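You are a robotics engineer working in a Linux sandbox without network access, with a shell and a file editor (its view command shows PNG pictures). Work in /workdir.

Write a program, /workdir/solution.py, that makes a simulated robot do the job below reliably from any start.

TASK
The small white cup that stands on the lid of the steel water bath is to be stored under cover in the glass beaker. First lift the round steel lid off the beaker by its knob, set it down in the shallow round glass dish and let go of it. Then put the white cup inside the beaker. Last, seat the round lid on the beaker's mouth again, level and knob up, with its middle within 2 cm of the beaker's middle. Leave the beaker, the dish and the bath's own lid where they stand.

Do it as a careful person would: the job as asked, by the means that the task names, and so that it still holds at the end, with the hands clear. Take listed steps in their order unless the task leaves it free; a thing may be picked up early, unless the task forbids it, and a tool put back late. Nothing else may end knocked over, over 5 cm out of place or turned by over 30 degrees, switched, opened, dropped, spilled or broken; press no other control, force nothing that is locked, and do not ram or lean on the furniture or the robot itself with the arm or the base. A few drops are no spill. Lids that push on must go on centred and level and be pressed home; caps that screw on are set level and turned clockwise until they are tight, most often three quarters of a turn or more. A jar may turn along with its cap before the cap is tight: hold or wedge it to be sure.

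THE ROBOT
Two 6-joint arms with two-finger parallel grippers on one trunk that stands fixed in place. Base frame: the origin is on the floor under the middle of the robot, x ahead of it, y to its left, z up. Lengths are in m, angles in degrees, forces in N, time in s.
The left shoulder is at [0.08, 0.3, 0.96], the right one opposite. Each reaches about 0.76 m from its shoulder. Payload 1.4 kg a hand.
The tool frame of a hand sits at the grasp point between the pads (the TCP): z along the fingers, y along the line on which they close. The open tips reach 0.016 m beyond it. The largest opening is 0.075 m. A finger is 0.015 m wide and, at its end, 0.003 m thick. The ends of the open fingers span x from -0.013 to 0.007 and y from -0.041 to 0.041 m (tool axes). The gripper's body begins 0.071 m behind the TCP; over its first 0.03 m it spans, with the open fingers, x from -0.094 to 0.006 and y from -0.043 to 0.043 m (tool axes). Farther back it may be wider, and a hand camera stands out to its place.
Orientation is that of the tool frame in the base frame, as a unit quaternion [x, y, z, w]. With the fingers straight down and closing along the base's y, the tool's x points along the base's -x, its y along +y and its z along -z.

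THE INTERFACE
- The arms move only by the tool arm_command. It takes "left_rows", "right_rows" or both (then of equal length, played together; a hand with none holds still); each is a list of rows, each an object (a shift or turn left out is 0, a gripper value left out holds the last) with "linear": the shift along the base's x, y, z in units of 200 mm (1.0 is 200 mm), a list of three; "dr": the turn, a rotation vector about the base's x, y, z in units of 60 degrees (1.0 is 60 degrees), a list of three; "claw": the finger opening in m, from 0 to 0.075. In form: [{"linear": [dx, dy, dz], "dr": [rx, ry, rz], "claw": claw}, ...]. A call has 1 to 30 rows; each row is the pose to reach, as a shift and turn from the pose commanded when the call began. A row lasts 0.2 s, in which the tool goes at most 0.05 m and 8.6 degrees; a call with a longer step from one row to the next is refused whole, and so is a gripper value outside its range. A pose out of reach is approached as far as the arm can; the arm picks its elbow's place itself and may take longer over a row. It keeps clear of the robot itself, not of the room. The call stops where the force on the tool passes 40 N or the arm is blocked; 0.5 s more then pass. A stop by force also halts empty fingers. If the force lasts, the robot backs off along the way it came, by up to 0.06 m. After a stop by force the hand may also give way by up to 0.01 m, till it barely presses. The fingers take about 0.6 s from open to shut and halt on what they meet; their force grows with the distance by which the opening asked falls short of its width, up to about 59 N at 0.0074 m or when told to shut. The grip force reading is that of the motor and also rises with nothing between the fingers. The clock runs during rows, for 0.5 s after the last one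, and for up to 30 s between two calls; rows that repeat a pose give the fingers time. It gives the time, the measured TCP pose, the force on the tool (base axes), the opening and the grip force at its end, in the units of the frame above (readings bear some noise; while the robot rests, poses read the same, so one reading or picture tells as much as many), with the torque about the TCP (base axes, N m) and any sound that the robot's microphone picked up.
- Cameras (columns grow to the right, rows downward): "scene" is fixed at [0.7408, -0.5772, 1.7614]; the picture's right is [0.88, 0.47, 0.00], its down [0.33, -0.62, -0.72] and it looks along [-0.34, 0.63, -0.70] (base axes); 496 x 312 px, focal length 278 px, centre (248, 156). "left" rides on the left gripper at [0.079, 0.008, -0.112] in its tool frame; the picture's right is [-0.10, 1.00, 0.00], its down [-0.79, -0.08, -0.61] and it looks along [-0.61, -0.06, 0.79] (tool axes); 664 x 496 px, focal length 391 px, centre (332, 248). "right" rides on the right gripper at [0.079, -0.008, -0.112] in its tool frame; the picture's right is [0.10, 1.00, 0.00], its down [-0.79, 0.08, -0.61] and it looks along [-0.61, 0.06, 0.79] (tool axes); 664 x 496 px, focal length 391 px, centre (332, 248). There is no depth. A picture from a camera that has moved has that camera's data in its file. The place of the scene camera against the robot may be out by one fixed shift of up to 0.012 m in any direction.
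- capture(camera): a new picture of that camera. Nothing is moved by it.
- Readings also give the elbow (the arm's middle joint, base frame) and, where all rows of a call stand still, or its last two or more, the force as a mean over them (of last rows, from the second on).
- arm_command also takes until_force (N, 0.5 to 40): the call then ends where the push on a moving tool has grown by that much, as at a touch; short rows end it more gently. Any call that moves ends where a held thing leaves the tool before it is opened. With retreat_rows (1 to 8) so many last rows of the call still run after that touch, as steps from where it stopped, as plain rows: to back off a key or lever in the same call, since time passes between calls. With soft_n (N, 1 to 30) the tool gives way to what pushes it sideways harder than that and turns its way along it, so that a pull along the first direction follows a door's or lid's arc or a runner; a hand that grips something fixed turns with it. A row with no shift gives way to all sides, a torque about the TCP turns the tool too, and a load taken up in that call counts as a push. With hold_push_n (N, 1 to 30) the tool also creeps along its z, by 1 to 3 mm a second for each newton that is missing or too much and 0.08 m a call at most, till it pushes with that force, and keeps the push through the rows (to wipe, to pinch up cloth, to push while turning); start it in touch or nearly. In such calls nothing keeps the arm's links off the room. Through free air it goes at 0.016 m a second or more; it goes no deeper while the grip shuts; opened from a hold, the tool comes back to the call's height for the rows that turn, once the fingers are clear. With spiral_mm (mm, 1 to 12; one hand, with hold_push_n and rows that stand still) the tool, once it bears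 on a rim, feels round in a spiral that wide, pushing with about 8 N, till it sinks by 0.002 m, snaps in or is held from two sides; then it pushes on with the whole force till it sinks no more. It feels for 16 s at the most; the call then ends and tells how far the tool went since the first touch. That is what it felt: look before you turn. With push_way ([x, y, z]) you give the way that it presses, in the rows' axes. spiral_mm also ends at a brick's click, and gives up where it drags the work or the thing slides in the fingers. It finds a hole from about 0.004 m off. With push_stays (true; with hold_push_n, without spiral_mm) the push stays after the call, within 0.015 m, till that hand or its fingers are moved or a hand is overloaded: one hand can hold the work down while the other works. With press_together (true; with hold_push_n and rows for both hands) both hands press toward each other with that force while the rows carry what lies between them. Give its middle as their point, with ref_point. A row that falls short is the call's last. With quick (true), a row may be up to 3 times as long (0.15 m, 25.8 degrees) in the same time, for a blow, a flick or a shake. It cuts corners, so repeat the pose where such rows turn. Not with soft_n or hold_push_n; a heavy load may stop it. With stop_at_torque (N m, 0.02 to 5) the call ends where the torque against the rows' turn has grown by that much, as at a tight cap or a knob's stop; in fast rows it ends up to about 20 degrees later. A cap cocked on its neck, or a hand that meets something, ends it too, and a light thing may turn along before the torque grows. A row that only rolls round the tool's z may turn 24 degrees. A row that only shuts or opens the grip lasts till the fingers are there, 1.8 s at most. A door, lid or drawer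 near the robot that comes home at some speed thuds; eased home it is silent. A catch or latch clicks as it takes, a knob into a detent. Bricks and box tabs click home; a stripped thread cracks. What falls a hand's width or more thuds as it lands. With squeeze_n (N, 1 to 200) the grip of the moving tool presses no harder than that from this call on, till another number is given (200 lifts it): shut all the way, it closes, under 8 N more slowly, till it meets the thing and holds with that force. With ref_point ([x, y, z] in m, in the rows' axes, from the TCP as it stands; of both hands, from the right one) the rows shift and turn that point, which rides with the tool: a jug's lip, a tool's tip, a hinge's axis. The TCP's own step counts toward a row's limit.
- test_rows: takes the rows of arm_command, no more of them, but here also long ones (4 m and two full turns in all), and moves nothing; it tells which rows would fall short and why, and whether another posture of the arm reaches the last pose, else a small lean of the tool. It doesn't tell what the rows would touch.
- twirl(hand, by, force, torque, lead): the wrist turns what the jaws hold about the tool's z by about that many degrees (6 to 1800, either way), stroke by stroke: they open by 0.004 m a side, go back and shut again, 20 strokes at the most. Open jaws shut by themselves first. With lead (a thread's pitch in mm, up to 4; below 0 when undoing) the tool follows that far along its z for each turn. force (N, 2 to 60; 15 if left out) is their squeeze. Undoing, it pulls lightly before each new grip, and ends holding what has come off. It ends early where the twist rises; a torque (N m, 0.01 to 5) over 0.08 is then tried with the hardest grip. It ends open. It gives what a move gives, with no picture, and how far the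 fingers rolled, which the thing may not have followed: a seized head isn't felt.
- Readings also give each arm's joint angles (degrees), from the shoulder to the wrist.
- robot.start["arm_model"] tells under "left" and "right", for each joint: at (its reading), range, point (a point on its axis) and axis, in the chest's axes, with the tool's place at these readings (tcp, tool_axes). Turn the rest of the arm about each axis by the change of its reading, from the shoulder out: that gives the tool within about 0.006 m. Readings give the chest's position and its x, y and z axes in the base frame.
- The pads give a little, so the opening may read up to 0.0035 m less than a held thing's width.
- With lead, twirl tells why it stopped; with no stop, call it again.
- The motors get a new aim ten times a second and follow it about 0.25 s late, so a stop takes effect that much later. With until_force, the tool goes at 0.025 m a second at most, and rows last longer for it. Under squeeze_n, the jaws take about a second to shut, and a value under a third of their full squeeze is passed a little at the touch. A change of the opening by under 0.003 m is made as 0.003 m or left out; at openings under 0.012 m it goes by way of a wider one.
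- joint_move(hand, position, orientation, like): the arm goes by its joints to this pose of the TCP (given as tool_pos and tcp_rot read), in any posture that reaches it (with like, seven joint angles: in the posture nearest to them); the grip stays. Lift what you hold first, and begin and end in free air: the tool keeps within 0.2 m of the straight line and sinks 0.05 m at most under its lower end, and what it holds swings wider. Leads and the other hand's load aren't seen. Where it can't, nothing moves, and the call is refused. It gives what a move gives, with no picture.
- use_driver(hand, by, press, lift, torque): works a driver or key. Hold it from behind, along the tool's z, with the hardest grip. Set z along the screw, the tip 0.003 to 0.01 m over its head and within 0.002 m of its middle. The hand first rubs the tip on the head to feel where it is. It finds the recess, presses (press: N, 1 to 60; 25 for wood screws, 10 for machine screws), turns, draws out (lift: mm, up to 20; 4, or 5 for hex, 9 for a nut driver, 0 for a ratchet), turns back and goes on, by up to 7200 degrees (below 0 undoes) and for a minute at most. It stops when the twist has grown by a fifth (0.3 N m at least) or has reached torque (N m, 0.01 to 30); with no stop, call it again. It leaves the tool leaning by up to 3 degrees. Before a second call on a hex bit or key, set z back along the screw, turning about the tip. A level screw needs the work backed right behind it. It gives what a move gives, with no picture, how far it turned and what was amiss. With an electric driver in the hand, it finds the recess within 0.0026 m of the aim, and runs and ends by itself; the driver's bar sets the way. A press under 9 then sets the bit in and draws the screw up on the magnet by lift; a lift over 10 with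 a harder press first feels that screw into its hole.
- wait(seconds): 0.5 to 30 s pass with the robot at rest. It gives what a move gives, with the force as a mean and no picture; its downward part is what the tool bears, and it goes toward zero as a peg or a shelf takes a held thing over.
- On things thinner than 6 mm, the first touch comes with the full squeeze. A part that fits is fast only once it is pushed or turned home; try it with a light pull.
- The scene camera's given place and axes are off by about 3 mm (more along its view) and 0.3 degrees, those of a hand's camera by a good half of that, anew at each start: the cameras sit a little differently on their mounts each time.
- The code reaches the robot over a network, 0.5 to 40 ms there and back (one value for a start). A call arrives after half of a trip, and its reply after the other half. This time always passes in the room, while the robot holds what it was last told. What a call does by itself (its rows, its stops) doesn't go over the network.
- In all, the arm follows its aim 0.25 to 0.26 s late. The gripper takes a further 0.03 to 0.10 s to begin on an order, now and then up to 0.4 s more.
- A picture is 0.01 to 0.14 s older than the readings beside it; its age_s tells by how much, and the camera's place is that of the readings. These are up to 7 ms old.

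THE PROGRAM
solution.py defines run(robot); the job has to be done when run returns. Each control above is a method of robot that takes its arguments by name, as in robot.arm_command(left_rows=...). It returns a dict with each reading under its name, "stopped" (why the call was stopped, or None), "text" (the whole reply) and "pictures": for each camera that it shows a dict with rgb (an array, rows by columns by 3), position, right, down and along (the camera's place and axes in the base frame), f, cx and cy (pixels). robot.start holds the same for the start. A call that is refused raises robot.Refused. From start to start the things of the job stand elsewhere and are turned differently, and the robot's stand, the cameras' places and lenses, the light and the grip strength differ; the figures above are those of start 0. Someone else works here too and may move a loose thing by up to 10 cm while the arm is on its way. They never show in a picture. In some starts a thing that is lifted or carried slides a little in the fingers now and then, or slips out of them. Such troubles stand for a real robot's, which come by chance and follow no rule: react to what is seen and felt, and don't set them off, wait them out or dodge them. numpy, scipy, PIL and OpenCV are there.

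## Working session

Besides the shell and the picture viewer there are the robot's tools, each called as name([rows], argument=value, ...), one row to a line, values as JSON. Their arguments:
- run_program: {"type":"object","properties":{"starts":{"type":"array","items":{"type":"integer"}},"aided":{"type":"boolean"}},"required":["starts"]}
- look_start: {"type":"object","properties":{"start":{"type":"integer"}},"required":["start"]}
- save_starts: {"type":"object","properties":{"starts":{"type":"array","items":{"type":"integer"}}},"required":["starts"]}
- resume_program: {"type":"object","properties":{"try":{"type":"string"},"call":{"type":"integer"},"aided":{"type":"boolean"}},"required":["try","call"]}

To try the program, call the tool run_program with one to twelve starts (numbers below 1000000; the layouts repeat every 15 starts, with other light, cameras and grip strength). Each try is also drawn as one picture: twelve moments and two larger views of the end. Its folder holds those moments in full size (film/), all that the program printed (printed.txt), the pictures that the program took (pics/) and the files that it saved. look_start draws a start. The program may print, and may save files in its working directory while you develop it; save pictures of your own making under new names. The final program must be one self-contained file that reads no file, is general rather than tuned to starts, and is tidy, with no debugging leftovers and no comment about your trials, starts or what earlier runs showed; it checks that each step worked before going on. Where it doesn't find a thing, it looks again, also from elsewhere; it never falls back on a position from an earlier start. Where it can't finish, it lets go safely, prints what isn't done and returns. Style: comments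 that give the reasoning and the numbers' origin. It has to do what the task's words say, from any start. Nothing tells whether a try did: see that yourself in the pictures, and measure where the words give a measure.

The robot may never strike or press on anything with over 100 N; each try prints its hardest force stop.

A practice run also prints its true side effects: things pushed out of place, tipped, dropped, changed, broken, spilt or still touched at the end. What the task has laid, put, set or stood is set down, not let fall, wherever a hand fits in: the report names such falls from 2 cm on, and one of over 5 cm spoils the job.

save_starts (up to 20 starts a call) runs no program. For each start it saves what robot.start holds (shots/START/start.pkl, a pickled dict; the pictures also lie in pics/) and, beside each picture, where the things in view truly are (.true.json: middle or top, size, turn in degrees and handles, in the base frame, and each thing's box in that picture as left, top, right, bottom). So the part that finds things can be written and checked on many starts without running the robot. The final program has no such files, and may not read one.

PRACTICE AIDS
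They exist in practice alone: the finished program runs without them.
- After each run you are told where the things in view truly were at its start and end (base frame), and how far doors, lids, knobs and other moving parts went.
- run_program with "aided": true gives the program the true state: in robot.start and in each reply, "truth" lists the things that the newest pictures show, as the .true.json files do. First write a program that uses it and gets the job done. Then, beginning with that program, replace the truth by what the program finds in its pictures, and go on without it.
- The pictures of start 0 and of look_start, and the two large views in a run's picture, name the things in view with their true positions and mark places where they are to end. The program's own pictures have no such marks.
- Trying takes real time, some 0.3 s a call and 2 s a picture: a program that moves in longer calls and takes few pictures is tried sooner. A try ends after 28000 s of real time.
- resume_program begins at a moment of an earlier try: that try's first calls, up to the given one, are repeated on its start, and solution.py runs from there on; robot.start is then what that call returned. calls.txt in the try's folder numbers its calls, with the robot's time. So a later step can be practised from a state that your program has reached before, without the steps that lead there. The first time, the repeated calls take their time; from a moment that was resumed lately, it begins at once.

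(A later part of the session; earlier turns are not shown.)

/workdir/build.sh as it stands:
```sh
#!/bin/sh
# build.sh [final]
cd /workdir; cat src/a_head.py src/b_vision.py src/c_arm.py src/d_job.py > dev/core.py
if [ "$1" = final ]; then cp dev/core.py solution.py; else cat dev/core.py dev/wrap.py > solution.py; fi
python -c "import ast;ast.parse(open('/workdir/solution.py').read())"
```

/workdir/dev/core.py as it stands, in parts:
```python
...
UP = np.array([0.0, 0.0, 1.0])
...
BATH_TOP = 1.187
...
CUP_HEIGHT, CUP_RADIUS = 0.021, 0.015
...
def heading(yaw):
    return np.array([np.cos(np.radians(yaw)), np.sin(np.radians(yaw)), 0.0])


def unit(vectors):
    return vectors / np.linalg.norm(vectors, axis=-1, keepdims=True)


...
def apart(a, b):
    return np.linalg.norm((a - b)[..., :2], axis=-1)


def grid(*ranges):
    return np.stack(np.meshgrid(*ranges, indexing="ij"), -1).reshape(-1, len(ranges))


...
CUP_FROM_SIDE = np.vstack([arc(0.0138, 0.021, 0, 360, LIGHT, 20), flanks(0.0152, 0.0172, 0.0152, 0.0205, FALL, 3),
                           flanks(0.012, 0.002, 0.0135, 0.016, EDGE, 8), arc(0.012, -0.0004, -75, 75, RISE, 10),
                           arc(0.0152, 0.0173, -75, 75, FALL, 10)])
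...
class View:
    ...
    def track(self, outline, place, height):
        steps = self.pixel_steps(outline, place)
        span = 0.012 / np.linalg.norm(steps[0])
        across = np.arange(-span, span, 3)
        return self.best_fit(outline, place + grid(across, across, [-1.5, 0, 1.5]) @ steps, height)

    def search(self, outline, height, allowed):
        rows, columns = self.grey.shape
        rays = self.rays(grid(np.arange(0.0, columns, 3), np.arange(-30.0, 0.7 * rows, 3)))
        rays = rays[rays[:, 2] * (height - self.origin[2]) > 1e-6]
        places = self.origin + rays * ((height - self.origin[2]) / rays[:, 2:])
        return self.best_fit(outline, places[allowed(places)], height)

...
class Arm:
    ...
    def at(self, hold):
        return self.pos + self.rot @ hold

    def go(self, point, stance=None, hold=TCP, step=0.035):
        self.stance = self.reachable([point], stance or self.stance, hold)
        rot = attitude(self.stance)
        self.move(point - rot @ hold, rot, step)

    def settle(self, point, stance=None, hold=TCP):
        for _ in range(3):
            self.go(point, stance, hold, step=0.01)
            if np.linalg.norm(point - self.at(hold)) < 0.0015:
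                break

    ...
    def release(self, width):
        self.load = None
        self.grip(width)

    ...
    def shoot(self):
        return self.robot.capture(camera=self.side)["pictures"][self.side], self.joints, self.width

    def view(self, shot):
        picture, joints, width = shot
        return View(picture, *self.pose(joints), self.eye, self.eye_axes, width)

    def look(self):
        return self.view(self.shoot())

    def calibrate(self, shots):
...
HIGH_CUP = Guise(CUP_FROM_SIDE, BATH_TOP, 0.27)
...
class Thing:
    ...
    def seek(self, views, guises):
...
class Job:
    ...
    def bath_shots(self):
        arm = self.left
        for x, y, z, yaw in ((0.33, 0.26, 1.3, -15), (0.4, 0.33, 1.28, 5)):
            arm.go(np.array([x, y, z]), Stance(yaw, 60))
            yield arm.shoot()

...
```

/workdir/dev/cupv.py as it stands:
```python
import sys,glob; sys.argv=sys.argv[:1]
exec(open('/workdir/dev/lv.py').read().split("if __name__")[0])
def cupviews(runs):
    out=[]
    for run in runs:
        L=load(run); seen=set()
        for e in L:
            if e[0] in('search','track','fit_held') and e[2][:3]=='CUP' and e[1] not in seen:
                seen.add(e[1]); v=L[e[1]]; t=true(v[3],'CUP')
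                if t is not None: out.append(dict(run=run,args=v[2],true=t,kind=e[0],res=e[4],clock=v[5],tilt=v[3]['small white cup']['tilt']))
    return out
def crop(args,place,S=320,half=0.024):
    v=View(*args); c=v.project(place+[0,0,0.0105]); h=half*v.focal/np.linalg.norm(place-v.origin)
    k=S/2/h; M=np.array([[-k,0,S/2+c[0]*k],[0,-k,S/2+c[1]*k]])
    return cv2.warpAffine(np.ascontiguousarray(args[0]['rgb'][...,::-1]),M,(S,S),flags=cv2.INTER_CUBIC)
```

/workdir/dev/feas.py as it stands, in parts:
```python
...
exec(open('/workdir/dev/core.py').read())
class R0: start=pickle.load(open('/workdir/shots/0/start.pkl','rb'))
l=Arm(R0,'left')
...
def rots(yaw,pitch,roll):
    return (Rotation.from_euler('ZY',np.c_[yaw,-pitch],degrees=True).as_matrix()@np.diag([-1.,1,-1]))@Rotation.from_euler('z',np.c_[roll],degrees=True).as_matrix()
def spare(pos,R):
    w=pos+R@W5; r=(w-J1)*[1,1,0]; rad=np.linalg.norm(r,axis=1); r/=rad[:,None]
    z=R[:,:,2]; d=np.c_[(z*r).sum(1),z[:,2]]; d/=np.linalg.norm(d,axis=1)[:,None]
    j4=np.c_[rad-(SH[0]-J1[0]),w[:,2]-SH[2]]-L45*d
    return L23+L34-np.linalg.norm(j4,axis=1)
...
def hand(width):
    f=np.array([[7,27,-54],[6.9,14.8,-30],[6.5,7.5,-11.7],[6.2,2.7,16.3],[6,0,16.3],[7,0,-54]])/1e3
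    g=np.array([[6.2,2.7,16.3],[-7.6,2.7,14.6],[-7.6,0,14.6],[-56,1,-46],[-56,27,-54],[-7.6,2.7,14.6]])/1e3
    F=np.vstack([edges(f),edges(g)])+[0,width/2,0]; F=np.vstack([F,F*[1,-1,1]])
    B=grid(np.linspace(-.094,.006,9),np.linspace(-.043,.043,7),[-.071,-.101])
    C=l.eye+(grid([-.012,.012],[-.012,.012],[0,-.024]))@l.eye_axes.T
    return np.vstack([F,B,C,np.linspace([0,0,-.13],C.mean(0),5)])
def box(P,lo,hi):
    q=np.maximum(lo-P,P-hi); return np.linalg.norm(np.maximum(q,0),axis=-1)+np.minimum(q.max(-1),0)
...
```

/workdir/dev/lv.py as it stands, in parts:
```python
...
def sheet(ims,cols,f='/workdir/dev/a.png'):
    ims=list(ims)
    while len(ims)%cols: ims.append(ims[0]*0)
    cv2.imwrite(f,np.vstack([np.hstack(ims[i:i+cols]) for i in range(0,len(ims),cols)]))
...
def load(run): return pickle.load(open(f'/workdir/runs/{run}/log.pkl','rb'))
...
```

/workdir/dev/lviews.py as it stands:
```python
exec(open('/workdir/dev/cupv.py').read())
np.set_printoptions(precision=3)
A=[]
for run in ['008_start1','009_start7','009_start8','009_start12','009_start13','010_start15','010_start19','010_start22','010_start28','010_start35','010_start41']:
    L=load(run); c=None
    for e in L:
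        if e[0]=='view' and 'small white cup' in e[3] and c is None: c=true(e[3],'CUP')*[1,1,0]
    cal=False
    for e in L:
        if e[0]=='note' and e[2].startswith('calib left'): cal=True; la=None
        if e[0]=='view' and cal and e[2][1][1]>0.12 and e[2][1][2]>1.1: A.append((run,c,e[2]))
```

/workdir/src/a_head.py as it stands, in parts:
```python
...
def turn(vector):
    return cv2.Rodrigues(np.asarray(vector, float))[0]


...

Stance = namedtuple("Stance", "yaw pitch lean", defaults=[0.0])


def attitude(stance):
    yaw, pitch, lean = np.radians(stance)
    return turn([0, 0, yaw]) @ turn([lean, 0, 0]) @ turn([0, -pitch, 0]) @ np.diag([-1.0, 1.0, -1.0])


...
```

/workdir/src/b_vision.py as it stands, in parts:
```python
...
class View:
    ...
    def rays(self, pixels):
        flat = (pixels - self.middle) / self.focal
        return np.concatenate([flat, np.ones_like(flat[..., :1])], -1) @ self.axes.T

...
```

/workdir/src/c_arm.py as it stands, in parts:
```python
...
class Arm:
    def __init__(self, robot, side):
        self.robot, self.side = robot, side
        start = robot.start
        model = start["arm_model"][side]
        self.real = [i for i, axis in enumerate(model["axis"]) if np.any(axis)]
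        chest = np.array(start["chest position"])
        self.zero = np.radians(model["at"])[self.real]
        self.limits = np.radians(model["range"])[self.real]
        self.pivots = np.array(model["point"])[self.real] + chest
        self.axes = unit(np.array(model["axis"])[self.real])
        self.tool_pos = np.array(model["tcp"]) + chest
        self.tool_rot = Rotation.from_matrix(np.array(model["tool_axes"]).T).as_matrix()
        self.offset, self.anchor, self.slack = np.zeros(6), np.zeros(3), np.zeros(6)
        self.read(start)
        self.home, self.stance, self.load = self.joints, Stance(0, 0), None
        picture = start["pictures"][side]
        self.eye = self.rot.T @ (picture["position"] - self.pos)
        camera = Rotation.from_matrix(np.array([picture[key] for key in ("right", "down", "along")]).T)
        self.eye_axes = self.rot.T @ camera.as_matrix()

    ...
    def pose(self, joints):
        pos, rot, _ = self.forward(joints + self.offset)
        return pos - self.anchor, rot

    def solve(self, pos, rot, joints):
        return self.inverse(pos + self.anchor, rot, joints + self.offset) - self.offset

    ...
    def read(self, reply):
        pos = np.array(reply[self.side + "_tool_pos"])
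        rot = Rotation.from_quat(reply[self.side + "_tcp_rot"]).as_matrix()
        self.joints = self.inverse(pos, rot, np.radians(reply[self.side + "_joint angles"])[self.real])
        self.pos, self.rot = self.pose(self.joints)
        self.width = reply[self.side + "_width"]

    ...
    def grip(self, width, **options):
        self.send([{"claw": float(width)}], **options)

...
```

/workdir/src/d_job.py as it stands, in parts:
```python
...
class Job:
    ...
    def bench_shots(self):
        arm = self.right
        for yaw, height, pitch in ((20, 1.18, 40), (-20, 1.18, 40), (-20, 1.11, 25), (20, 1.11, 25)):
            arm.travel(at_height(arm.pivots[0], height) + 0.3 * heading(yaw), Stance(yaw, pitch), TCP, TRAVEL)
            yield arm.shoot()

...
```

View /workdir/dev/a.png

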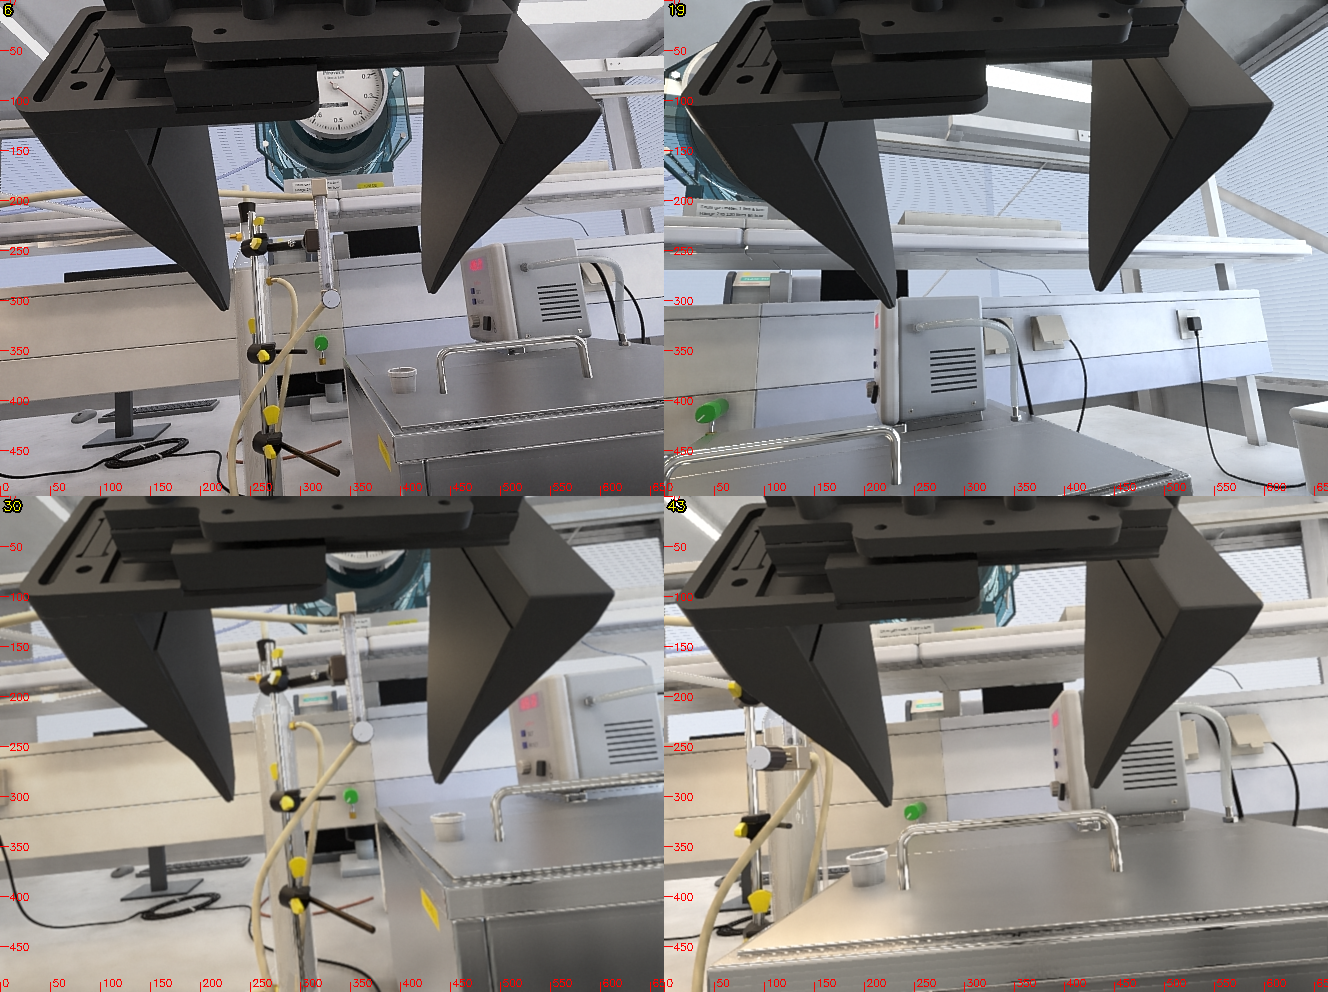

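```bash
cd /workdir && python - <<'E'
exec(open('/workdir/dev/lviews.py').read())
def ray(i,p):
    r,c,a=A[i]; v=View(*a); return v.origin-c,unit(v.rays(np.array([663-p[0],495-p[1]],float)))
def tri(R):
    M=sum(np.eye(3)-np.outer(d,d) for o,d in R); b=sum((np.eye(3)-np.outer(d,d))@o for o,d in R); x=np.linalg.solve(M,b)
    return x,max(np.linalg.norm(np.cross(x-o,d)) for o,d in R)
h1=np.array([(354,245),(330,280),(300,322),(275,358),(258,400),(256,440),(265,480)]); h2=np.array([(150,263),(135,295),(110,325),(85,358),(55,398),(38,440),(32,480)])
H2=np.linspace(h2[:-1],h2[1:],20).reshape(-1,2)
for p in h1: print('hose',min((tri([ray(30,p),ray(43,q)]) for q in H2),key=lambda t:t[1]))
print('tip',tri([ray(6,(338,472)),ray(30,(373,433)),ray(48,(313,492))]))
print('base',tri([ray(6,(266,442)),ray(30,(296,400)),ray(48,(238,445)),ray(43,(98,432))]))
print('clamp2',tri([ray(6,(263,354)),ray(30,(288,305)),ray(48,(235,336)),ray(43,(77,334))]))
print('knob',tri([ray(6,(331,299)),ray(30,(363,237)),ray(48,(304,263)),ray(43,(92,262))]))
print('clamp3',tri([ray(6,(255,244)),ray(30,(273,184)),ray(48,(229,198)),ray(43,(71,193))]))
print('corner',tri([ray(6,(393,434)),ray(30,(447,386)),ray(48,(367,462)),ray(43,(44,470))]))
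print('legfoot',tri([ray(6,(444,394)),ray(30,(500,344)),ray(48,(455,397)),ray(43,(242,394))]))
print('cup',tri([ray(6,(402,370)),ray(30,(448,320)),ray(48,(399,362)),ray(43,(203,358))]))
E
```

```text
hose (array([0.084, 0.074, 1.286]), np.float64(0.0002039166719036079))
hose (array([0.097, 0.105, 1.250]), np.float64(7.767001737971822e-05))
hose (array([0.094, 0.143, 1.207]), np.float64(2.7462810302346792e-05))
hose (array([0.092, 0.175, 1.170]), np.float64(0.00029333648040285465))
hose (array([0.092, 0.198, 1.127]), np.float64(1.74701562551538e-05))
hose (array([0.087, 0.203, 1.087]), np.float64(0.0014022200173677102))
hose (array([0.055, 0.185, 1.081]), np.float64(0.020048201664622827))
tip (array([0.031, 0.078, 1.104]), np.float64(0.0005950225742929715))
base (array([0.129, 0.163, 1.111]), np.float64(0.0035961483843358903))
clamp2 (array([0.093, 0.155, 1.226]), np.float64(0.0010115114050500964))
knob (array([-0.012,  0.070,  1.287]), np.float64(0.0008137307016309351))
clamp3 (array([0.097, 0.158, 1.368]), np.float64(0.002492892736796985))
corner (array([-0.109,  0.037,  1.183]), np.float64(0.002000248342634218))
legfoot (array([-0.010, -0.035,  1.182]), np.float64(0.0017497089795897225))
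cup (array([0.013, 0.001, 1.205]), np.float64(0.001505031164782187))
```

```bash
cd /workdir && cat > dev/feas2.py <<'E'
exec(open('/workdir/dev/feas.py').read().split("if __name__")[0])
from scipy.spatial import ConvexHull
def planes(P):
    e=ConvexHull(P).equations; return np.unique(e.round(5),axis=0)
FC=np.array([[7,27,-54],[6.9,14.8,-30],[6.5,7.5,-11.7],[6.2,2.7,16.3],[6.2,0,16.3],[7,0,-71],[-7.6,2.7,14.6],[-7.6,0,14.6],[-56,0,-46],[-56,0,-71],[-56,20,-54],[7,27,-71]])/1e3
def parts(w):
    tip=FC[[1,2,3,4,6,7]]; 
    A=np.vstack([FC[[2,3,4,6,7]],np.array([[6.5,0,-11.7],[-28.6,0,-11.7],[-28.6,3,-11.7]])/1e3])
    B=np.vstack([FC[[0,1,2,5,8,9,10,11]],np.array([[6.5,0,-11.7],[-28.6,0,-11.7],[-28.6,3,-11.7]])/1e3])
    o=[]
    for s in (1,-1):
        for P in (A,B): o.append((P+[0,w/2,0])*[1,s,1])
    o.append(grid([-.094,.006],[-.043,.043],[-.071,-.101])); o.append(grid([-.08,-.008],[-.036,.036],[-.101,-.2]))
    o.append(l.eye+(grid([-.012,.012],[-.012,.012],[0,-.024]))@l.eye_axes.T)
    return o
def seg(a,b,d=.005): a,b=np.array(a),np.array(b); return np.linspace(a,b,int(np.linalg.norm(b-a)/d)+2)
a=np.radians([22,45,68]); hx=-.024
HB=np.vstack([seg([hx,-.035,1.187],[hx,-.035,1.2155]),np.c_[np.full(3,hx),-.047+.012*np.cos(a),1.2155+.012*np.sin(a)],seg([hx,-.047,1.2275],[hx,-.171,1.2275])])
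ED=np.vstack([seg([-.118,.035,1.187],[.1,.035,1.187],.01),seg([-.118,.035,1.187],[-.118,-.2,1.187],.01),seg([-.118,.035,1.187],[-.118,.035,1.08],.01)])
RO=np.vstack([seg([-.014,.07,1.287],[.05,.07,1.287],.01),seg([.02,.07,1.287],[.02,.07,1.4],.01)])
OB=np.vstack([HB,ED,RO]); RAD=np.r_[np.full(len(HB),.004),np.zeros(len(ED)),np.full(len(RO),.014)]
def clear2(pos,R,P,detail=False):
    loc=np.einsum('nkj,nji->nki',OB-pos[:,None],R).astype(np.float32); out=[]
    for p in P:
        e=planes(p).astype(np.float32); d=(loc@e[:,:3].T+e[:,3]).max(-1)-RAD
        V=pos[:,None]+p@R.transpose(0,2,1)
        out.append(np.minimum(d.min(1),box(V,np.array([-.118,-.39,.9]),np.array([.4,.035,1.187])).min(1)))
    return np.array(out) if detail else np.min(out,0)
if __name__=='__main__':
    import sys
    G=grid(np.arange(-60,41,5.),np.arange(50,94,2.),np.arange(-110,111,10.)); R=rots(*G.T)
    for cx,cy in ((.619,.335),(.569,.385)):
      for mode in sys.argv[1:]:
        print(cx,cy,mode,'  clearance mm / yaw,pitch,roll')
        DX=(-.07,-.045,0,.015,.03,.045,.06,.08); print('      ',' '.join('%-17.3f'%d for d in DX))
        for dy in (0.005,-.02,-.04,-.055,-.07,-.085,-.1):
            row=[]
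            for dx in DX:
                best=(-99,'')
                if np.hypot(dx,dy)>.106: row.append(' '*17); continue
                for width in ((.038,) if mode=='grip' else (0,.075)):
                    H=parts(width)
                    if mode=='grip':
                        ok=np.abs(R[:,2,1])<np.sin(np.radians(22)); Rk=R[ok]; Gk=G[ok]
                        fw=unit(Rk[:,:,2]*[1,1,0]); pos=np.array([dx,dy,1.201])+0.003*fw-Rk@[.006,0,.0163]
                    else:
                        Rk,Gk=R,G; fw=unit(Rk[:,:,2]*[1,1,0])
                        tips=np.array([[.006,width/2+.0027,.0163],[.006,-width/2-.0027,.0163],[-.0076,width/2+.0027,.0146],[-.0076,-width/2-.0027,.0146]])
                        T=np.einsum('nij,kj->nki',Rk,tips); low=T[np.arange(len(T)),T[...,2].argmin(1)]
                        pos=np.array([dx,dy,1.206])+0.008*fw-low
                    ok=spare(pos+[cx,cy,0],Rk)>0.003
                    if not ok.any(): continue
                    c=np.concatenate([clear2(p,r,H) for p,r in zip(np.array_split(pos[ok],30),np.array_split(Rk[ok],30)) if len(p)]); i=c.argmax()
                    if c[i]*1e3>best[0]: best=(c[i]*1e3,'%d,%d,%d%s'%(*Gk[ok][i],'o' if width>.05 else ''))
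                row.append('%3.0f %-13s'%best)
            print('%6.3f'%dy,' '.join(row),flush=True)
E
(time python dev/feas2.py grip) > dev/g.txt 2>&1 & (time python dev/feas2.py rim) > dev/r.txt 2>&1; wait; cat dev/g.txt dev/r.txt
```

```text
0.619 0.335 grip   clearance mm / yaw,pitch,roll
       -0.070            -0.045            0.000             0.015             0.030             0.045             0.060             0.080            
 0.005  14 -25,62,0       14 -30,68,0       14 -25,84,0       13 -25,90,0        8 -15,86,10       7 -15,74,20       7 -15,80,20       7 -10,78,20    
-0.020  14 -15,58,0       14 -35,68,0       -0 -45,92,-10      6 -40,88,10       6 -40,82,20       5 -35,84,20       3 -30,80,20       6 -25,82,20    
-0.040  14 -15,58,0       14 5,82,0          2 -40,86,20      -3 -55,92,10      -3 -55,90,20      -0 -50,86,20       0 -45,86,20       3 -35,84,20    
-0.055  14 -20,58,0       14 5,78,0          3 -45,84,20      -3 -50,90,20      -7 -60,88,20      -4 -55,88,20      -3 -50,88,20      -2 -45,88,20    
-0.070  14 -20,58,0       14 5,74,0          3 -60,84,20      -3 -50,90,20      -8 -40,88,20     -10 -60,90,20      -5 -55,90,20                      
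-0.085                    14 0,64,0          3 -60,82,20      -4 -60,90,20      -8 -55,90,20     -12 -45,84,20      -6 -60,92,20                      
-0.100                                      -4 -5,90,20       -8 15,70,-20     -12 5,72,-10                                                           
0.569 0.385 grip   clearance mm / yaw,pitch,roll
       -0.070            -0.045            0.000             0.015             0.030             0.045             0.060             0.080            
 0.005  14 40,56,0        14 -30,64,0       14 -25,84,0       13 -25,90,0        8 -15,86,10       7 -15,72,20       7 -15,80,20       7 -10,76,20    
-0.020  14 -5,52,0        14 -35,66,0       -0 -45,92,-10      6 -40,88,10       6 -40,82,20       5 -35,84,20       3 -30,80,20       7 -25,80,20    
-0.040  14 -10,52,0       14 5,82,0          2 -40,86,20       0 10,62,-20      -3 -50,80,20      -0 -50,86,20       0 -45,86,20       4 -35,80,20    
-0.055  14 -15,52,0       14 5,78,0          3 -45,84,20      -3 -50,90,20      -5 -5,64,-20      -4 -55,84,20      -2 -50,86,20       1 -40,80,20    
-0.070  14 -15,52,0       14 5,74,0          3 -60,84,20      -3 -50,90,20      -5 0,64,0         -9 10,66,20       -4 -55,88,20                      
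-0.085                    14 0,64,0          3 -60,82,20      -4 -60,90,20      -5 0,64,0         -9 10,66,20       -6 -60,92,20                      
-0.100                                      -4 20,62,-20      -7 -25,64,20      -5 0,64,0                                                             

real	0m29.994s
user	0m29.467s
sys	0m0.395s
0.619 0.335 rim   clearance mm / yaw,pitch,roll
       -0.070            -0.045            0.000             0.015             0.030             0.045             0.060             0.080            
 0.005  19 -40,64,100o    19 -40,64,100o    19 5,62,-90       19 20,60,-90      19 -10,72,40      14 -15,76,40       9 -25,76,100o     9 -10,84,20    
-0.020  19 -40,64,100o    19 30,52,-90      19 -55,82,0o      17 -35,82,20      16 -30,76,30      14 -25,80,20       9 -30,80,40       6 -25,84,20    
-0.040  19 -15,64,-100o   13 -50,74,90o      9 -60,84,0o      10 -50,86,20      10 -45,80,30      10 -40,80,30       7 -40,84,30       6 -15,90,30o   
-0.055  19 -40,64,100o    17 -35,66,70o      8 0,78,90o        6 0,80,90o        7 -55,88,20       6 -50,84,30       2 -50,88,30       8 -25,88,30o   
-0.070  19 -40,64,100o    19 -40,66,70o      8 0,78,90o        6 0,80,90o        5 -15,82,90o      5 -55,90,20       4 -35,88,20o                     
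-0.085                    19 -40,66,70o      8 0,78,90o        6 0,80,90o        5 -25,82,90o      4 0,82,90o        3 -45,92,30o                     
-0.100                                       8 0,78,-90o       6 0,80,90o        5 -20,82,90o                                                         
0.569 0.385 rim   clearance mm / yaw,pitch,roll
       -0.070            -0.045            0.000             0.015             0.030             0.045             0.060             0.080            
 0.005  19 -40,64,100o    19 -40,64,100o    19 5,62,-90       19 -25,56,100     19 -10,72,40      14 -15,76,40      10 35,68,-100o    11 5,76,70o     
-0.020  19 -40,64,100o    19 30,50,-90      19 -55,82,0o      17 -35,82,20      16 -30,76,30      14 -25,80,20       9 -30,80,40      14 0,74,60o     
-0.040  19 -15,64,-100o   13 -50,74,90o      9 -60,84,0o      10 -50,86,20      10 -45,80,30      10 -40,80,30       7 -40,84,30      13 -15,76,50o   
-0.055  19 -40,64,100o    17 -35,66,70o      8 0,78,90o        6 0,80,90o        7 -55,88,20       7 -50,82,30       5 -20,76,-50o    12 30,72,-80o   
-0.070  19 -40,64,100o    19 -40,66,70o      8 0,78,90o        6 0,80,90o        5 -15,82,90o      5 -55,90,20       4 0,68,-100o                     
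-0.085                    19 -40,64,70o      8 0,78,90o        6 0,80,90o        5 -25,82,90o      4 0,82,90o        4 -40,86,30o                     
-0.100                                       8 0,78,-90o       6 0,80,90o        5 -20,82,90o                                                         

real	2m46.605s
user	2m43.953s
sys	0m2.391s
```

```bash
cd /workdir && python - <<'E'
import pickle,numpy as np
s=pickle.load(open('shots/0/start.pkl','rb')); m=s['arm_model']['left']
for k in m: print(k,np.round(m[k],4).tolist() if not isinstance(m[k],str) else m[k])
import re
p='src/a_head.py'; t=open(p).read()
t=t.replace('''Stance = namedtuple("Stance", "yaw pitch lean", defaults=[0.0])


def attitude(stance):
    yaw, pitch, lean = np.radians(stance)
    return turn([0, 0, yaw]) @ turn([lean, 0, 0]) @ turn([0, -pitch, 0]) @ np.diag([-1.0, 1.0, -1.0])
''','''Stance = namedtuple("Stance", "yaw pitch roll", defaults=[0.0])


def attitude(stances):
    angles = np.multiply(stances, [1, -1, 1]) + [0, 180, 0]
    return Rotation.from_euler("ZYZ", angles, degrees=True).as_matrix()
''')
open(p,'w').write(t)
E
./build.sh && python - <<'E'
exec(open('/workdir/dev/feas.py').read().split("if __name__")[0])
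print(attitude(Stance(-20,76,30))-rots([-20.],np.array([76.]),[30.])[0]); print(attitude(Stance(0,80,90)))
E
```

```text
at [0.25, 7.93, 0.0, 118.26, 53.55, 90.3, -0.28]
range [[-148.0, 173.0], [-88.0, 118.0], [0.0, 0.0], [2.0, 175.0], [-88.0, 88.0], [2.0, 178.0], [-118.0, 118.0]]
point [[0.06, 0.3, -0.0409], [0.08, 0.2999, 0.0], [0.08, 0.2999, 0.0], [0.1164, 0.2997, 0.2615], [0.3496, 0.2987, 0.1652], [0.3894, 0.2986, 0.0914], [0.3501, 0.2989, 0.0559]]
axis [[0.0, 0.0, -1.0], [0.0044, 1.0, 0.0], [0.0, 0.0, 0.0], [0.0044, 1.0, 0.0], [0.0044, 1.0, 0.0], [1.0, -0.0044, 0.0044], [-0.0045, -0.0052, 1.0]]
[[-0.036 -0.114  0.041]
 [-0.003  0.041  0.114]
 [-0.     0.015  0.032]]
[[-0.174  0.     0.985]
 [ 0.985  0.     0.174]
 [-0.     1.    -0.   ]]Traceback (most recent call last):
  File "<stdin>", line 3, in <module>
    return _wrapfunc(a, 'round', decimals=decimals, out=out)
    return _wrapit(obj, method, *args, **kwds)
    result = getattr(arr, method)(*args, **kwds)
numpy._core._exceptions._UFuncOutputCastingError: Cannot cast ufunc 'multiply' output from dtype('float64') to dtype('bool') with casting rule 'same_kind'
```

```bash
cd /workdir && python - <<'E'
import pickle
s=pickle.load(open('shots/0/start.pkl','rb')); m=s['arm_model']['left']; print({k:v for k,v in m.items() if k not in('at','range','point','axis')})
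p='src/a_head.py'; t=open(p).read()
t=t.replace('''Stance = namedtuple("Stance", "yaw pitch lean", defaults=[0.0])


def attitude(stance):
    yaw, pitch, lean = np.radians(stance)
    return turn([0, 0, yaw]) @ turn([lean, 0, 0]) @ turn([0, -pitch, 0]) @ np.diag([-1.0, 1.0, -1.0])
''','''Stance = namedtuple("Stance", "yaw pitch roll", defaults=[0.0])


def attitude(stances):
    angles = np.multiply(stances, [1, -1, 1]) + [0, 180, 0]
    return Rotation.from_euler("ZYZ", angles, degrees=True).as_matrix()
''')
open(p,'w').write(t)
E
./build.sh && python - <<'E'
exec(open('/workdir/dev/feas.py').read().split("if __name__")[0])
print(attitude(Stance(-20,76,30))-rots([-20.],np.array([76.]),[30.])[0]); print(attitude(Stance(0,80,90))); print(attitude(Stance(0,65,10)))
E
```

```text
{'slides': [False, False, False, False, False, False, False], 'tcp': [0.3066, 0.3, -0.0753], 'tool_axes': [[-0.9999, 0.0093, -0.0044], [0.0093, 0.9999, 0.0052], [0.0045, 0.0052, -1.0]]}
[[-0.  0.  0.]
 [ 0.  0. -0.]
 [-0.  0. -0.]]
[[ 0.     0.174  0.985]
 [ 1.     0.    -0.   ]
 [-0.     0.985 -0.174]]
[[-0.416  0.073  0.906]
 [ 0.174  0.985  0.   ]
 [-0.893  0.157 -0.423]]
```

```bash
cd /workdir && cat > dev/x1.py <<'E'
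def T(): 
    t=_TRUTH['small white cup']; return t['centre'],t['tilt']
def lowtip(rot,width):
    tips=np.array([[.006,width/2+.0027,.0163],[.006,-width/2-.0027,.0163],[-.0005,width/2+.0027,.0155],[-.0005,-width/2-.0027,.0155]])
    z=(tips@rot.T)[:,2]
    return tips[z<z.min()+.001].mean(0)
def run(robot):
    job=Job(robot); left=job.left; cup=job.cup
    left.go(np.array([min(left.pos[0], 0.285), left.pos[1], 1.03]))
    shots=[left.shoot()]
    left.go(np.array([0.27, 0.3, 1.15]), Stance(0, 45))
    shots += [left.shoot(), *job.bath_shots()]
    left.calibrate(shots)
    cup.seek((left.view(shot) for shot in shots[:1:-1]), [HIGH_CUP])
    first=cup.place.copy()
    def overview():
        left.go(first+[-.13,-.02,.1],Stance(0,60))
        v=left.look(); p,s=v.search(CUP_FROM_SIDE,BATH_TOP,lambda P:apart(P,first)<.12); cup.place=p; print('  cup',p.round(4),round(s,2),T())
    def drag(stance,width,shift,press,beyond=.017,**opt):
        left.release(width); rot=attitude(stance); hold=lowtip(rot,width); f=heading(stance.yaw)
        left.go(cup.place+[0,0,.075]-.03*f,stance,hold)
        p,s=left.look().track(CUP_FROM_SIDE,cup.place,BATH_TOP); print('  close',p.round(4),round(s,2))
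        if s>.27: cup.place=p
        a=cup.place+beyond*f+CUP_HEIGHT*UP
        left.settle(a+.008*UP,stance,hold); left.look()
        left.go(a-press*UP,stance,hold,step=.004); print('  z',round((left.at(hold)-a)[2]*1e3,1),left.stance); left.look(); print('  pressed',T())
        for k in (.5,1):
            left.go(a-press*UP+k*np.array(shift),stance,hold,step=.005); print('  err',((left.at(hold)-a-k*np.array(shift))*1e3).round(1)); left.look(); print('  ',T())
        left.go(left.at(hold)+.04*UP,stance,hold,step=.01)
        overview()
    overview()
    print('back'); drag(Stance(-20,78,35),0.0,[-.025,.005,0],.004)
    print('forward'); drag(Stance(-20,76,35),0.0,[.02,-.005,0],.004)
    print('side'); drag(Stance(-20,78,35),0.0,[-.003,.012,0],.004)
    print('flat'); drag(Stance(-10,78,90),0.075,[-.04,0,0],.004)
E
cat > dev/mk.sh <<'E'
#!/bin/sh
cd /workdir; ./build.sh; cat dev/core.py $1 dev/wrap.py > solution.py
E
chmod +x dev/mk.sh; dev/mk.sh dev/x1.py
```

```text
(no output)
```

run_program(starts=[1], aided=true)

```text
start 1: the program ran to its end; ended at 78 s after 72 calls; force stops 0; side effects: none; picture: runs/011_start1/film.png
truly, at the start (base frame, m): plug middle [0.464, -0.189, 1.008], turned -140.0 degrees; petri dish middle [0.474, -0.405, 0.907], turned 120.0 degrees; small white cup middle [0.619, 0.335, 1.198], turned -90.0 degrees; lab beaker middle [0.465, -0.188, 0.947], turned -139.0 degrees; air pump middle [0.483, 0.504, 0.949], turned -15.0 degrees; air pump knob middle [0.468, 0.503, 1.004], turned to 0.0 degrees (shut 0.0, open 270.0); outer rig lead middle [0.384, 0.697, 0.781]; inner rig lead middle [0.387, 0.722, 0.779]
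truly, at the end (base frame, m): plug middle [0.464, -0.189, 1.008], turned -140.0 degrees; petri dish middle [0.474, -0.405, 0.907], turned 120.0 degrees; small white cup middle [0.61, 0.336, 1.198], turned -93.0 degrees; lab beaker middle [0.465, -0.188, 0.947], turned -139.0 degrees; rotameter valve middle [0.61, 0.403, 1.288], turned to 0.0 degrees (shut 0.0, open 270.0); steel bath lid middle [0.614, 0.16, 1.207], turned -90.0 degrees; centre boss thumb screw middle [0.702, 0.488, 1.226], turned to -0.0 degrees (shut 0.0, open 180.0); upper boss thumb screw middle [0.702, 0.488, 1.369], turned to -0.0 degrees (shut 0.0, open 180.0); centre boss wing screw middle [0.744, 0.503, 1.263], turned to 0.0 degrees (shut 0.0, open 180.0); lower boss wing screw middle [0.723, 0.485, 1.151], turned to 0.0 degrees (shut 0.0, open 180.0); air pump knob middle [0.468, 0.503, 1.004], turned to 0.0 degrees (shut 0.0, open 270.0); warming bath switch middle [0.802, 0.154, 1.231], turned to 10.0 degrees (shut -10.0, open 10.0); beige supply hose middle [0.75, 0.487, 1.125]; warming bath return hose middle [0.723, 0.03, 1.283]; air pump middle [0.483, 0.504, 0.949], turned -15.0 degrees; warming bath set key middle [0.844, 0.152, 1.282], slid to -0.0 (shut 0.0, open 0.002)
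truly, parts that move: air pump knob turns from 0 (shut) to 270 (open) degrees: 0 at the start, 0 to 0 on the way, 0 at the end; rotameter valve turns from 0 (shut) to 270 (open) degrees: 0 at the start, 0 to 0 on the way, 0 at the end; centre boss thumb screw turns from 0 (shut) to 180 (open) degrees: -0 at the start, -0 to -0 on the way, -0 at the end; upper boss thumb screw turns from 0 (shut) to 180 (open) degrees: -0 at the start, -0 to -0 on the way, -0 at the end; lower boss thumb screw turns from 0 (shut) to 180 (open) degrees: -0 at the start, -0 to -0 on the way, -0 at the end; lower boss wing screw turns from 0 (shut) to 180 (open) degrees: 0 at the start, 0 to 0 on the way, 0 at the end; upper boss wing screw turns from 0 (shut) to 180 (open) degrees: 0 at the start, 0 to 0 on the way, 0 at the end; centre boss wing screw turns from 0 (shut) to 180 (open) degrees: 0 at the start, 0 to 0 on the way, 0 at the end
  cup [0.6208 0.3337 1.1875] 0.48 ([0.619, 0.335, 1.198], 0)
back
  close [0.6217 0.3365 1.1878] 0.55
  z 0.3 Stance(yaw=-20, pitch=np.int64(78), roll=35)
  pressed ([0.618, 0.335, 1.198], 0)
  err [ 1.8 -1.3  0.8]
   ([0.612, 0.334, 1.198], 0)
  err [-0.9  0.8 -2.8]
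   ([0.605, 0.335, 1.201], 20)
  cup [0.6095 0.3342 1.1875] 0.41 ([0.607, 0.335, 1.198], 0)
forward
  close [0.6081 0.3371 1.1878] 0.52
  z 0.1 Stance(yaw=-20, pitch=np.int64(76), roll=35)
  pressed ([0.607, 0.335, 1.198], 1)
  err [ 0.2  1.7 -1.9]
   ([0.608, 0.334, 1.198], 3)
  err [ 0.9 -1.  -2.6]
   ([0.614, 0.332, 1.198], 4)
  cup [0.6154 0.331  1.1877] 0.51 ([0.614, 0.332, 1.198], 0)
side
  close [0.6158 0.3338 1.1879] 0.53
  z 0.7 Stance(yaw=-20, pitch=np.int64(78), roll=35)
  pressed ([0.614, 0.332, 1.198], 0)
  err [ 0.3 -1.3  0.5]
   ([0.613, 0.333, 1.198], 1)
  err [ 0.6 -0.5 -0.9]
   ([0.611, 0.336, 1.198], 0)
  cup [0.6121 0.3354 1.1874] 0.47 ([0.611, 0.336, 1.198], 0)
flat
  close [0.6094 0.3416 1.1917] 0.42
  z -0.3 Stance(yaw=-10, pitch=np.int64(78), roll=90)
  pressed ([0.611, 0.336, 1.198], 0)
  err [ 0.9 -0.2 -0.4]
   ([0.611, 0.336, 1.198], 0)
  err [ 0.6 -0.7 -4.6]
   ([0.61, 0.336, 1.198], 0)
  cup [0.6129 0.3371 1.1875] 0.52 ([0.61, 0.336, 1.198], 0)
```

```bash
cd /workdir && python dev/lv.py 011_start1 12 200 -f -q | head; python - <<'E'
import cv2
a=cv2.imread('/workdir/dev/b.png'); print(a.shape)
h=298;w=398
T=[a[r*h:(r+1)*h,c*w:(c+1)*w] for r in range(a.shape[0]//h) for c in range(4)]
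import numpy as np
sel=[T[i] for i in (1,2,3,5,19,20,21,23)]
cv2.imwrite('/workdir/dev/b.png',np.vstack([np.hstack(sel[:4]),np.hstack(sel[4:])]))
E
```

```text
(1788, 1592, 3)
```

View /workdir/dev/b.png

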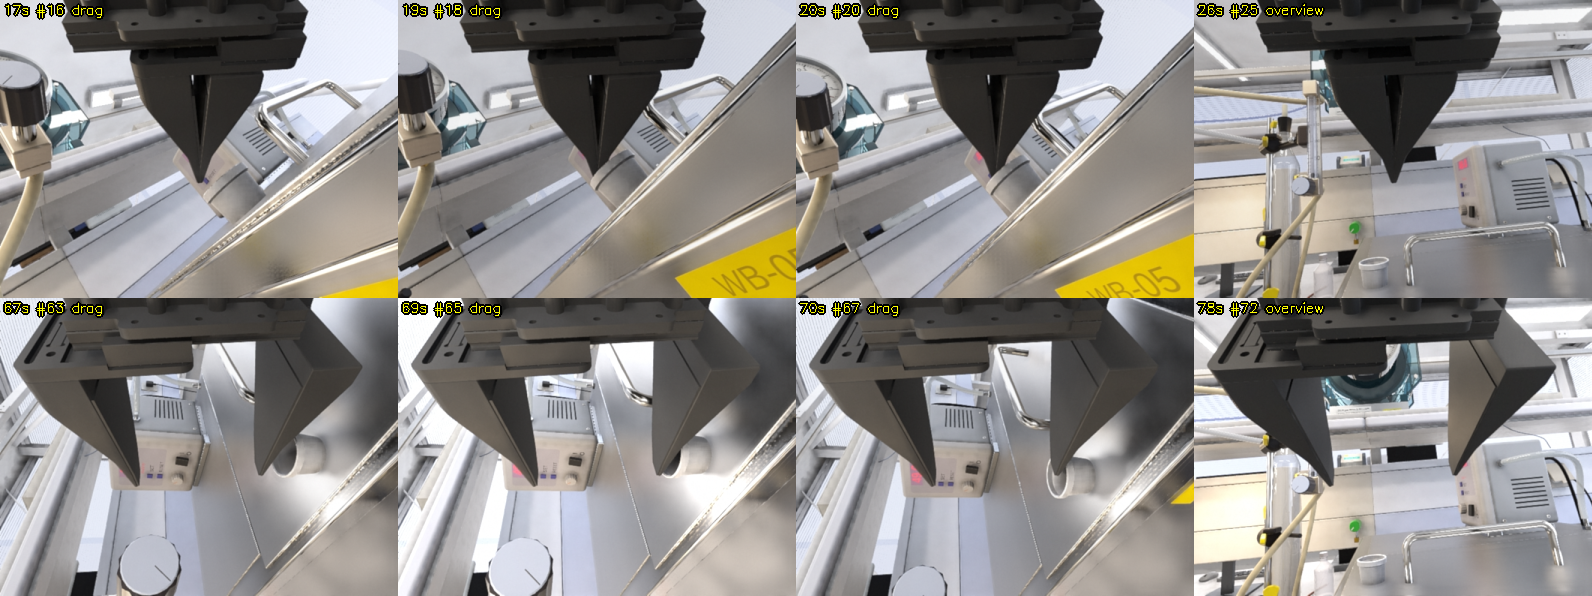

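```bash
cd /workdir && cat > dev/feas3.py <<'E'
exec(open('/workdir/dev/feas2.py').read().split("if __name__=='__main__':\n    import sys")[0])
import sys
G=grid(np.arange(-60,31,5.),np.arange(56,94,2.),np.r_[np.arange(-110,-39,10.),np.arange(0,111,10.)]); R=rots(*G.T)
cx,cy=[(.619,.335),(.569,.385)][int(sys.argv[1])]
for ua in (0,30,55):
    u=np.array([np.sin(np.radians(ua)),np.cos(np.radians(ua)),0])
    print(cx,'push dir',ua)
    DX=(0,.015,.03,.045,.06,.075,.09); print('      ',' '.join('%-17.3f'%d for d in DX))
    for dy in (-.025,-.04,-.055,-.07,-.085):
        row=[]
        for dx in DX:
            best=(-99,'')
            if np.hypot(dx,dy)>.106: row.append(' '*17); continue
            for width in (0,.075):
                H=parts(width); fw=unit(R[:,:,2]*[1,1,0])
                tips=np.array([[.006,width/2+.0027,.0163],[.006,-width/2-.0027,.0163],[-.0076,width/2+.0027,.0146],[-.0076,-width/2-.0027,.0146]])
                T=np.einsum('nij,kj->nki',R,tips); k=(T[...,2]-0.3*(T@u)).argmin(1); low=T[np.arange(len(T)),k]
                for h in (.016,.011):
                    pos=np.array([dx,dy,1.187+h])-.018*u+.002*fw-low
                    ok=(spare(pos+[cx,cy,0],R)>0.003)&(fw@u>-.2)
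                    if not ok.any(): continue
                    c=np.concatenate([clear2(p,r,H) for p,r in zip(np.array_split(pos[ok],30),np.array_split(R[ok],30)) if len(p)]); i=c.argmax()
                    if c[i]*1e3>best[0]: best=(c[i]*1e3,'%d,%d,%d%s'%(*G[ok][i],'o' if width>.05 else ''))
            row.append('%3.0f %-13s'%best)
        print('%6.3f'%dy,' '.join(row),flush=True)
E
python dev/feas3.py 0 > dev/g.txt 2>&1 & python dev/feas3.py 1 > dev/r.txt 2>&1; wait; cat dev/g.txt dev/r.txt
```

```text
0.619 push dir 0
       0.000             0.015             0.030             0.045             0.060             0.075             0.090            
-0.025   9 20,70,100o      7 10,74,90o       5 5,74,90o        2 0,78,90o        1 -10,80,-70o     3 -10,82,-60o     2 -10,84,30o   
-0.040  11 0,70,90o        9 0,72,90o        6 0,74,90o        4 -5,76,90o      -4 0,86,50o       -4 -10,74,-70     -2 -5,78,-110o  
-0.055  11 -10,70,90o      9 0,72,90o        6 0,74,90o        4 -5,76,90o      -4 0,86,60o       -6 0,76,-90o      -2 -10,78,-110o 
-0.070  11 -10,70,90o      9 0,72,90o        6 0,74,90o        4 -5,76,90o      -4 0,86,-70o      -6 0,76,-90o                      
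-0.085  11 -10,70,90o      9 0,72,-90o       6 0,74,-90o       4 -5,76,90o      -4 0,86,-70o                                        
0.619 push dir 30
       0.000             0.015             0.030             0.045             0.060             0.075             0.090            
-0.025   7 25,74,90o       7 15,74,90o       6 -40,78,20      10 -40,80,20       9 -35,80,20       7 -40,82,30       5 -15,84,30o   
-0.040  11 0,74,90o       10 -5,72,90o       7 -5,74,90o       5 0,74,90o        3 0,80,90o        2 -30,84,30o      7 -25,86,30o   
-0.055  12 0,74,90o       10 0,70,90o        7 -15,74,90o      5 0,74,90o        3 0,80,90o        4 -35,92,20o      7 -30,90,20o   
-0.070  12 0,74,90o       10 0,70,90o        7 -15,74,90o      5 0,74,90o        3 0,80,90o        4 -40,92,20o                     
-0.085  12 0,74,90o       10 0,70,-90o       7 -20,74,90o      5 0,74,-90o       3 0,80,90o                                         
0.619 push dir 55
       0.000             0.015             0.030             0.045             0.060             0.075             0.090            
-0.025   1 -60,82,0o      14 -60,84,0o      13 -45,80,20      13 -40,82,20      12 -35,82,20       9 -35,78,40       5 -35,84,20    
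-0.040  11 10,66,90o      10 0,72,90o        7 0,72,90o        7 -50,86,20       8 -45,82,20       6 -40,86,20       7 -20,88,20o   
-0.055  13 0,72,90o       11 -10,70,90o      9 0,72,90o        6 0,74,90o        4 -5,76,90o       2 -50,88,20       7 -30,90,20o   
-0.070  13 0,72,-90o      11 -10,70,90o      9 0,72,90o        6 0,74,90o        4 -5,76,90o       2 -40,90,20o                     
-0.085  13 0,72,-90o      11 -10,70,90o      9 0,72,90o        6 0,74,90o        4 -5,76,90o                                        
0.569 push dir 0
       0.000             0.015             0.030             0.045             0.060             0.075             0.090            
-0.025   9 20,68,100o      7 10,74,90o       5 5,74,90o        4 -10,70,-50o     4 -10,72,-50o     8 5,68,-90o      10 -10,74,60o   
-0.040  11 0,70,90o        9 0,72,90o        6 0,74,90o        4 -5,76,90o      -0 -5,66,-90o      8 0,68,90o       10 0,70,90o     
-0.055  11 -10,70,90o      9 0,72,90o        6 0,74,90o        4 -5,76,90o       1 0,66,-90o       8 0,68,-90o      10 0,70,90o     
-0.070  11 -10,70,90o      9 0,72,90o        6 0,74,90o        4 -5,76,90o       1 0,66,-90o       8 0,68,-90o                      
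-0.085  11 -10,70,90o      9 0,72,-90o       6 0,74,-90o       4 -5,76,90o       1 0,66,-90o                                        
0.569 push dir 30
       0.000             0.015             0.030             0.045             0.060             0.075             0.090            
-0.025   7 25,74,90o       7 15,74,90o       7 -40,72,20      10 -40,80,20       9 -40,76,30       7 -40,78,40      11 -15,74,50o   
-0.040  11 0,74,90o       10 -5,72,90o       7 -5,74,90o       5 0,74,90o        4 -40,76,20       4 -15,74,-50o    12 -25,78,50o   
-0.055  12 0,74,90o       10 0,70,90o        7 -15,74,90o      5 0,74,90o        3 0,80,90o        5 0,68,-90o      11 -30,78,50o   
-0.070  12 0,74,90o       10 0,70,90o        7 -15,74,90o      5 0,74,90o        3 0,80,90o        5 0,68,-90o                      
-0.085  12 0,74,90o       10 0,70,-90o       7 -20,74,90o      5 0,74,-90o       3 0,80,90o                                         
0.569 push dir 55
       0.000             0.015             0.030             0.045             0.060             0.075             0.090            
-0.025   1 -60,84,0o      14 -60,86,0o      14 -55,80,0o      13 -40,82,20      12 -35,82,20       9 -35,76,30      10 -25,76,60o   
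-0.040  11 10,66,90o      10 0,72,90o        7 0,72,90o        7 -50,86,20       9 -45,76,30       7 -45,82,30       9 -25,76,50o   
-0.055  13 0,72,90o       11 -10,70,90o      9 0,72,90o        6 0,74,90o        5 -55,84,30       3 -25,76,-50o    10 -30,78,50o   
-0.070  13 0,72,-90o      11 -10,70,90o      9 0,72,90o        6 0,74,90o        4 -5,76,90o       2 -40,90,20o                     
-0.085  13 0,72,-90o      11 -10,70,90o      9 0,72,90o        6 0,74,90o        4 -5,76,90o                                        
```

```bash
cd /workdir && cat > dev/x2.py <<'E'
def run(robot):
    job=Job(robot); left,right=job.left,job.right
    for arm in (right, left):
        arm.go(np.array([min(arm.pos[0], 0.285), arm.pos[1], 1.03]))
    shots = [right.shoot(), *job.bench_shots()]
    right.calibrate(shots)
    shots=[left.shoot()]
    left.go(np.array([0.27, 0.3, 1.15]), Stance(0, 45))
    shots += [left.shoot(), *job.bath_shots()]
    left.calibrate(shots)
    right.go(np.array([0.3,-.2,1.3]),Stance(30,70)); right.grip(.04)
    left.go(np.array([0.33,.07,1.33]),Stance(-50,50))
    out=[]
    for roll in (0,45,90,-45,-90):
        right.go(np.array([0.40,-.02,1.265]),Stance(15,85,roll))
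        s=left.shoot(); out.append(((s[0],*left.pose(s[1]),left.eye,left.eye_axes,s[2]),right.pos,right.rot,right.eye,right.eye_axes,right.width))
    _pk.dump(out,open('hand.pkl','wb'))
E
dev/mk.sh dev/x2.py
```

```text
(no output)
```

run_program(starts=[2])

```text
start 2: the program ran to its end; ended at 42 s after 32 calls; force stops 0; side effects: none; picture: runs/012_start2/film.png
truly, at the start (base frame, m): plug middle [0.514, -0.16, 1.008], turned -122.0 degrees; petri dish middle [0.534, -0.368, 0.907], turned 72.0 degrees; small white cup middle [0.619, 0.335, 1.198], turned -90.0 degrees; lab beaker middle [0.515, -0.158, 0.947], turned -122.0 degrees; air pump middle [0.483, 0.504, 0.949], turned -15.0 degrees; air pump knob middle [0.468, 0.503, 1.004], turned to 0.0 degrees (shut 0.0, open 270.0); outer rig lead middle [0.384, 0.697, 0.781]
truly, at the end (base frame, m): plug middle [0.514, -0.16, 1.008], turned -122.0 degrees; petri dish middle [0.534, -0.368, 0.907], turned 72.0 degrees; small white cup middle [0.619, 0.335, 1.198], turned -90.0 degrees; lab beaker middle [0.515, -0.158, 0.947], turned -122.0 degrees; steel bath lid middle [0.615, 0.16, 1.207], turned -90.0 degrees; warming bath return hose middle [0.723, 0.03, 1.283]; rotameter valve middle [0.61, 0.403, 1.288], turned to 0.0 degrees (shut 0.0, open 270.0)
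truly, parts that move: air pump knob turns from 0 (shut) to 270 (open) degrees: 0 at the start, 0 to 0 on the way, 0 at the end; rotameter valve turns from 0 (shut) to 270 (open) degrees: 0 at the start, 0 to 0 on the way, 0 at the end; upper boss thumb screw turns from 0 (shut) to 180 (open) degrees: -0 at the start, -0 to -0 on the way, -0 at the end; centre boss thumb screw turns from 0 (shut) to 180 (open) degrees: -0 at the start, -0 to -0 on the way, -0 at the end; upper boss wing screw turns from 0 (shut) to 180 (open) degrees: 0 at the start, 0 to 0 on the way, 0 at the end; lower boss wing screw turns from 0 (shut) to 180 (open) degrees: 0 at the start, 0 to 0 on the way, 0 at the end; centre boss wing screw turns from 0 (shut) to 180 (open) degrees: 0 at the start, 0 to 0 on the way, 0 at the end; warming bath switch turns from -10 (shut) to 10 (open) degrees: 10 at the start, 10 to 10 on the way, 10 at the end
```

```bash
cd /workdir && python - <<'E'
exec(open('/workdir/dev/cupv.py').read())
O=pickle.load(open('runs/012_start2/hand.pkl','rb')); ims=[]
for a,pos,rot,eye,ax,w in O:
    v=View(*a); im=np.ascontiguousarray(a[0]['rgb'][...,::-1]); im=(255*(im/255.)**0.6).astype(np.uint8)
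    ims.append(np.ascontiguousarray(im[::-1,::-1][150:,60:]))
sheet(ims,3)
E
```

```text
(no output)
```

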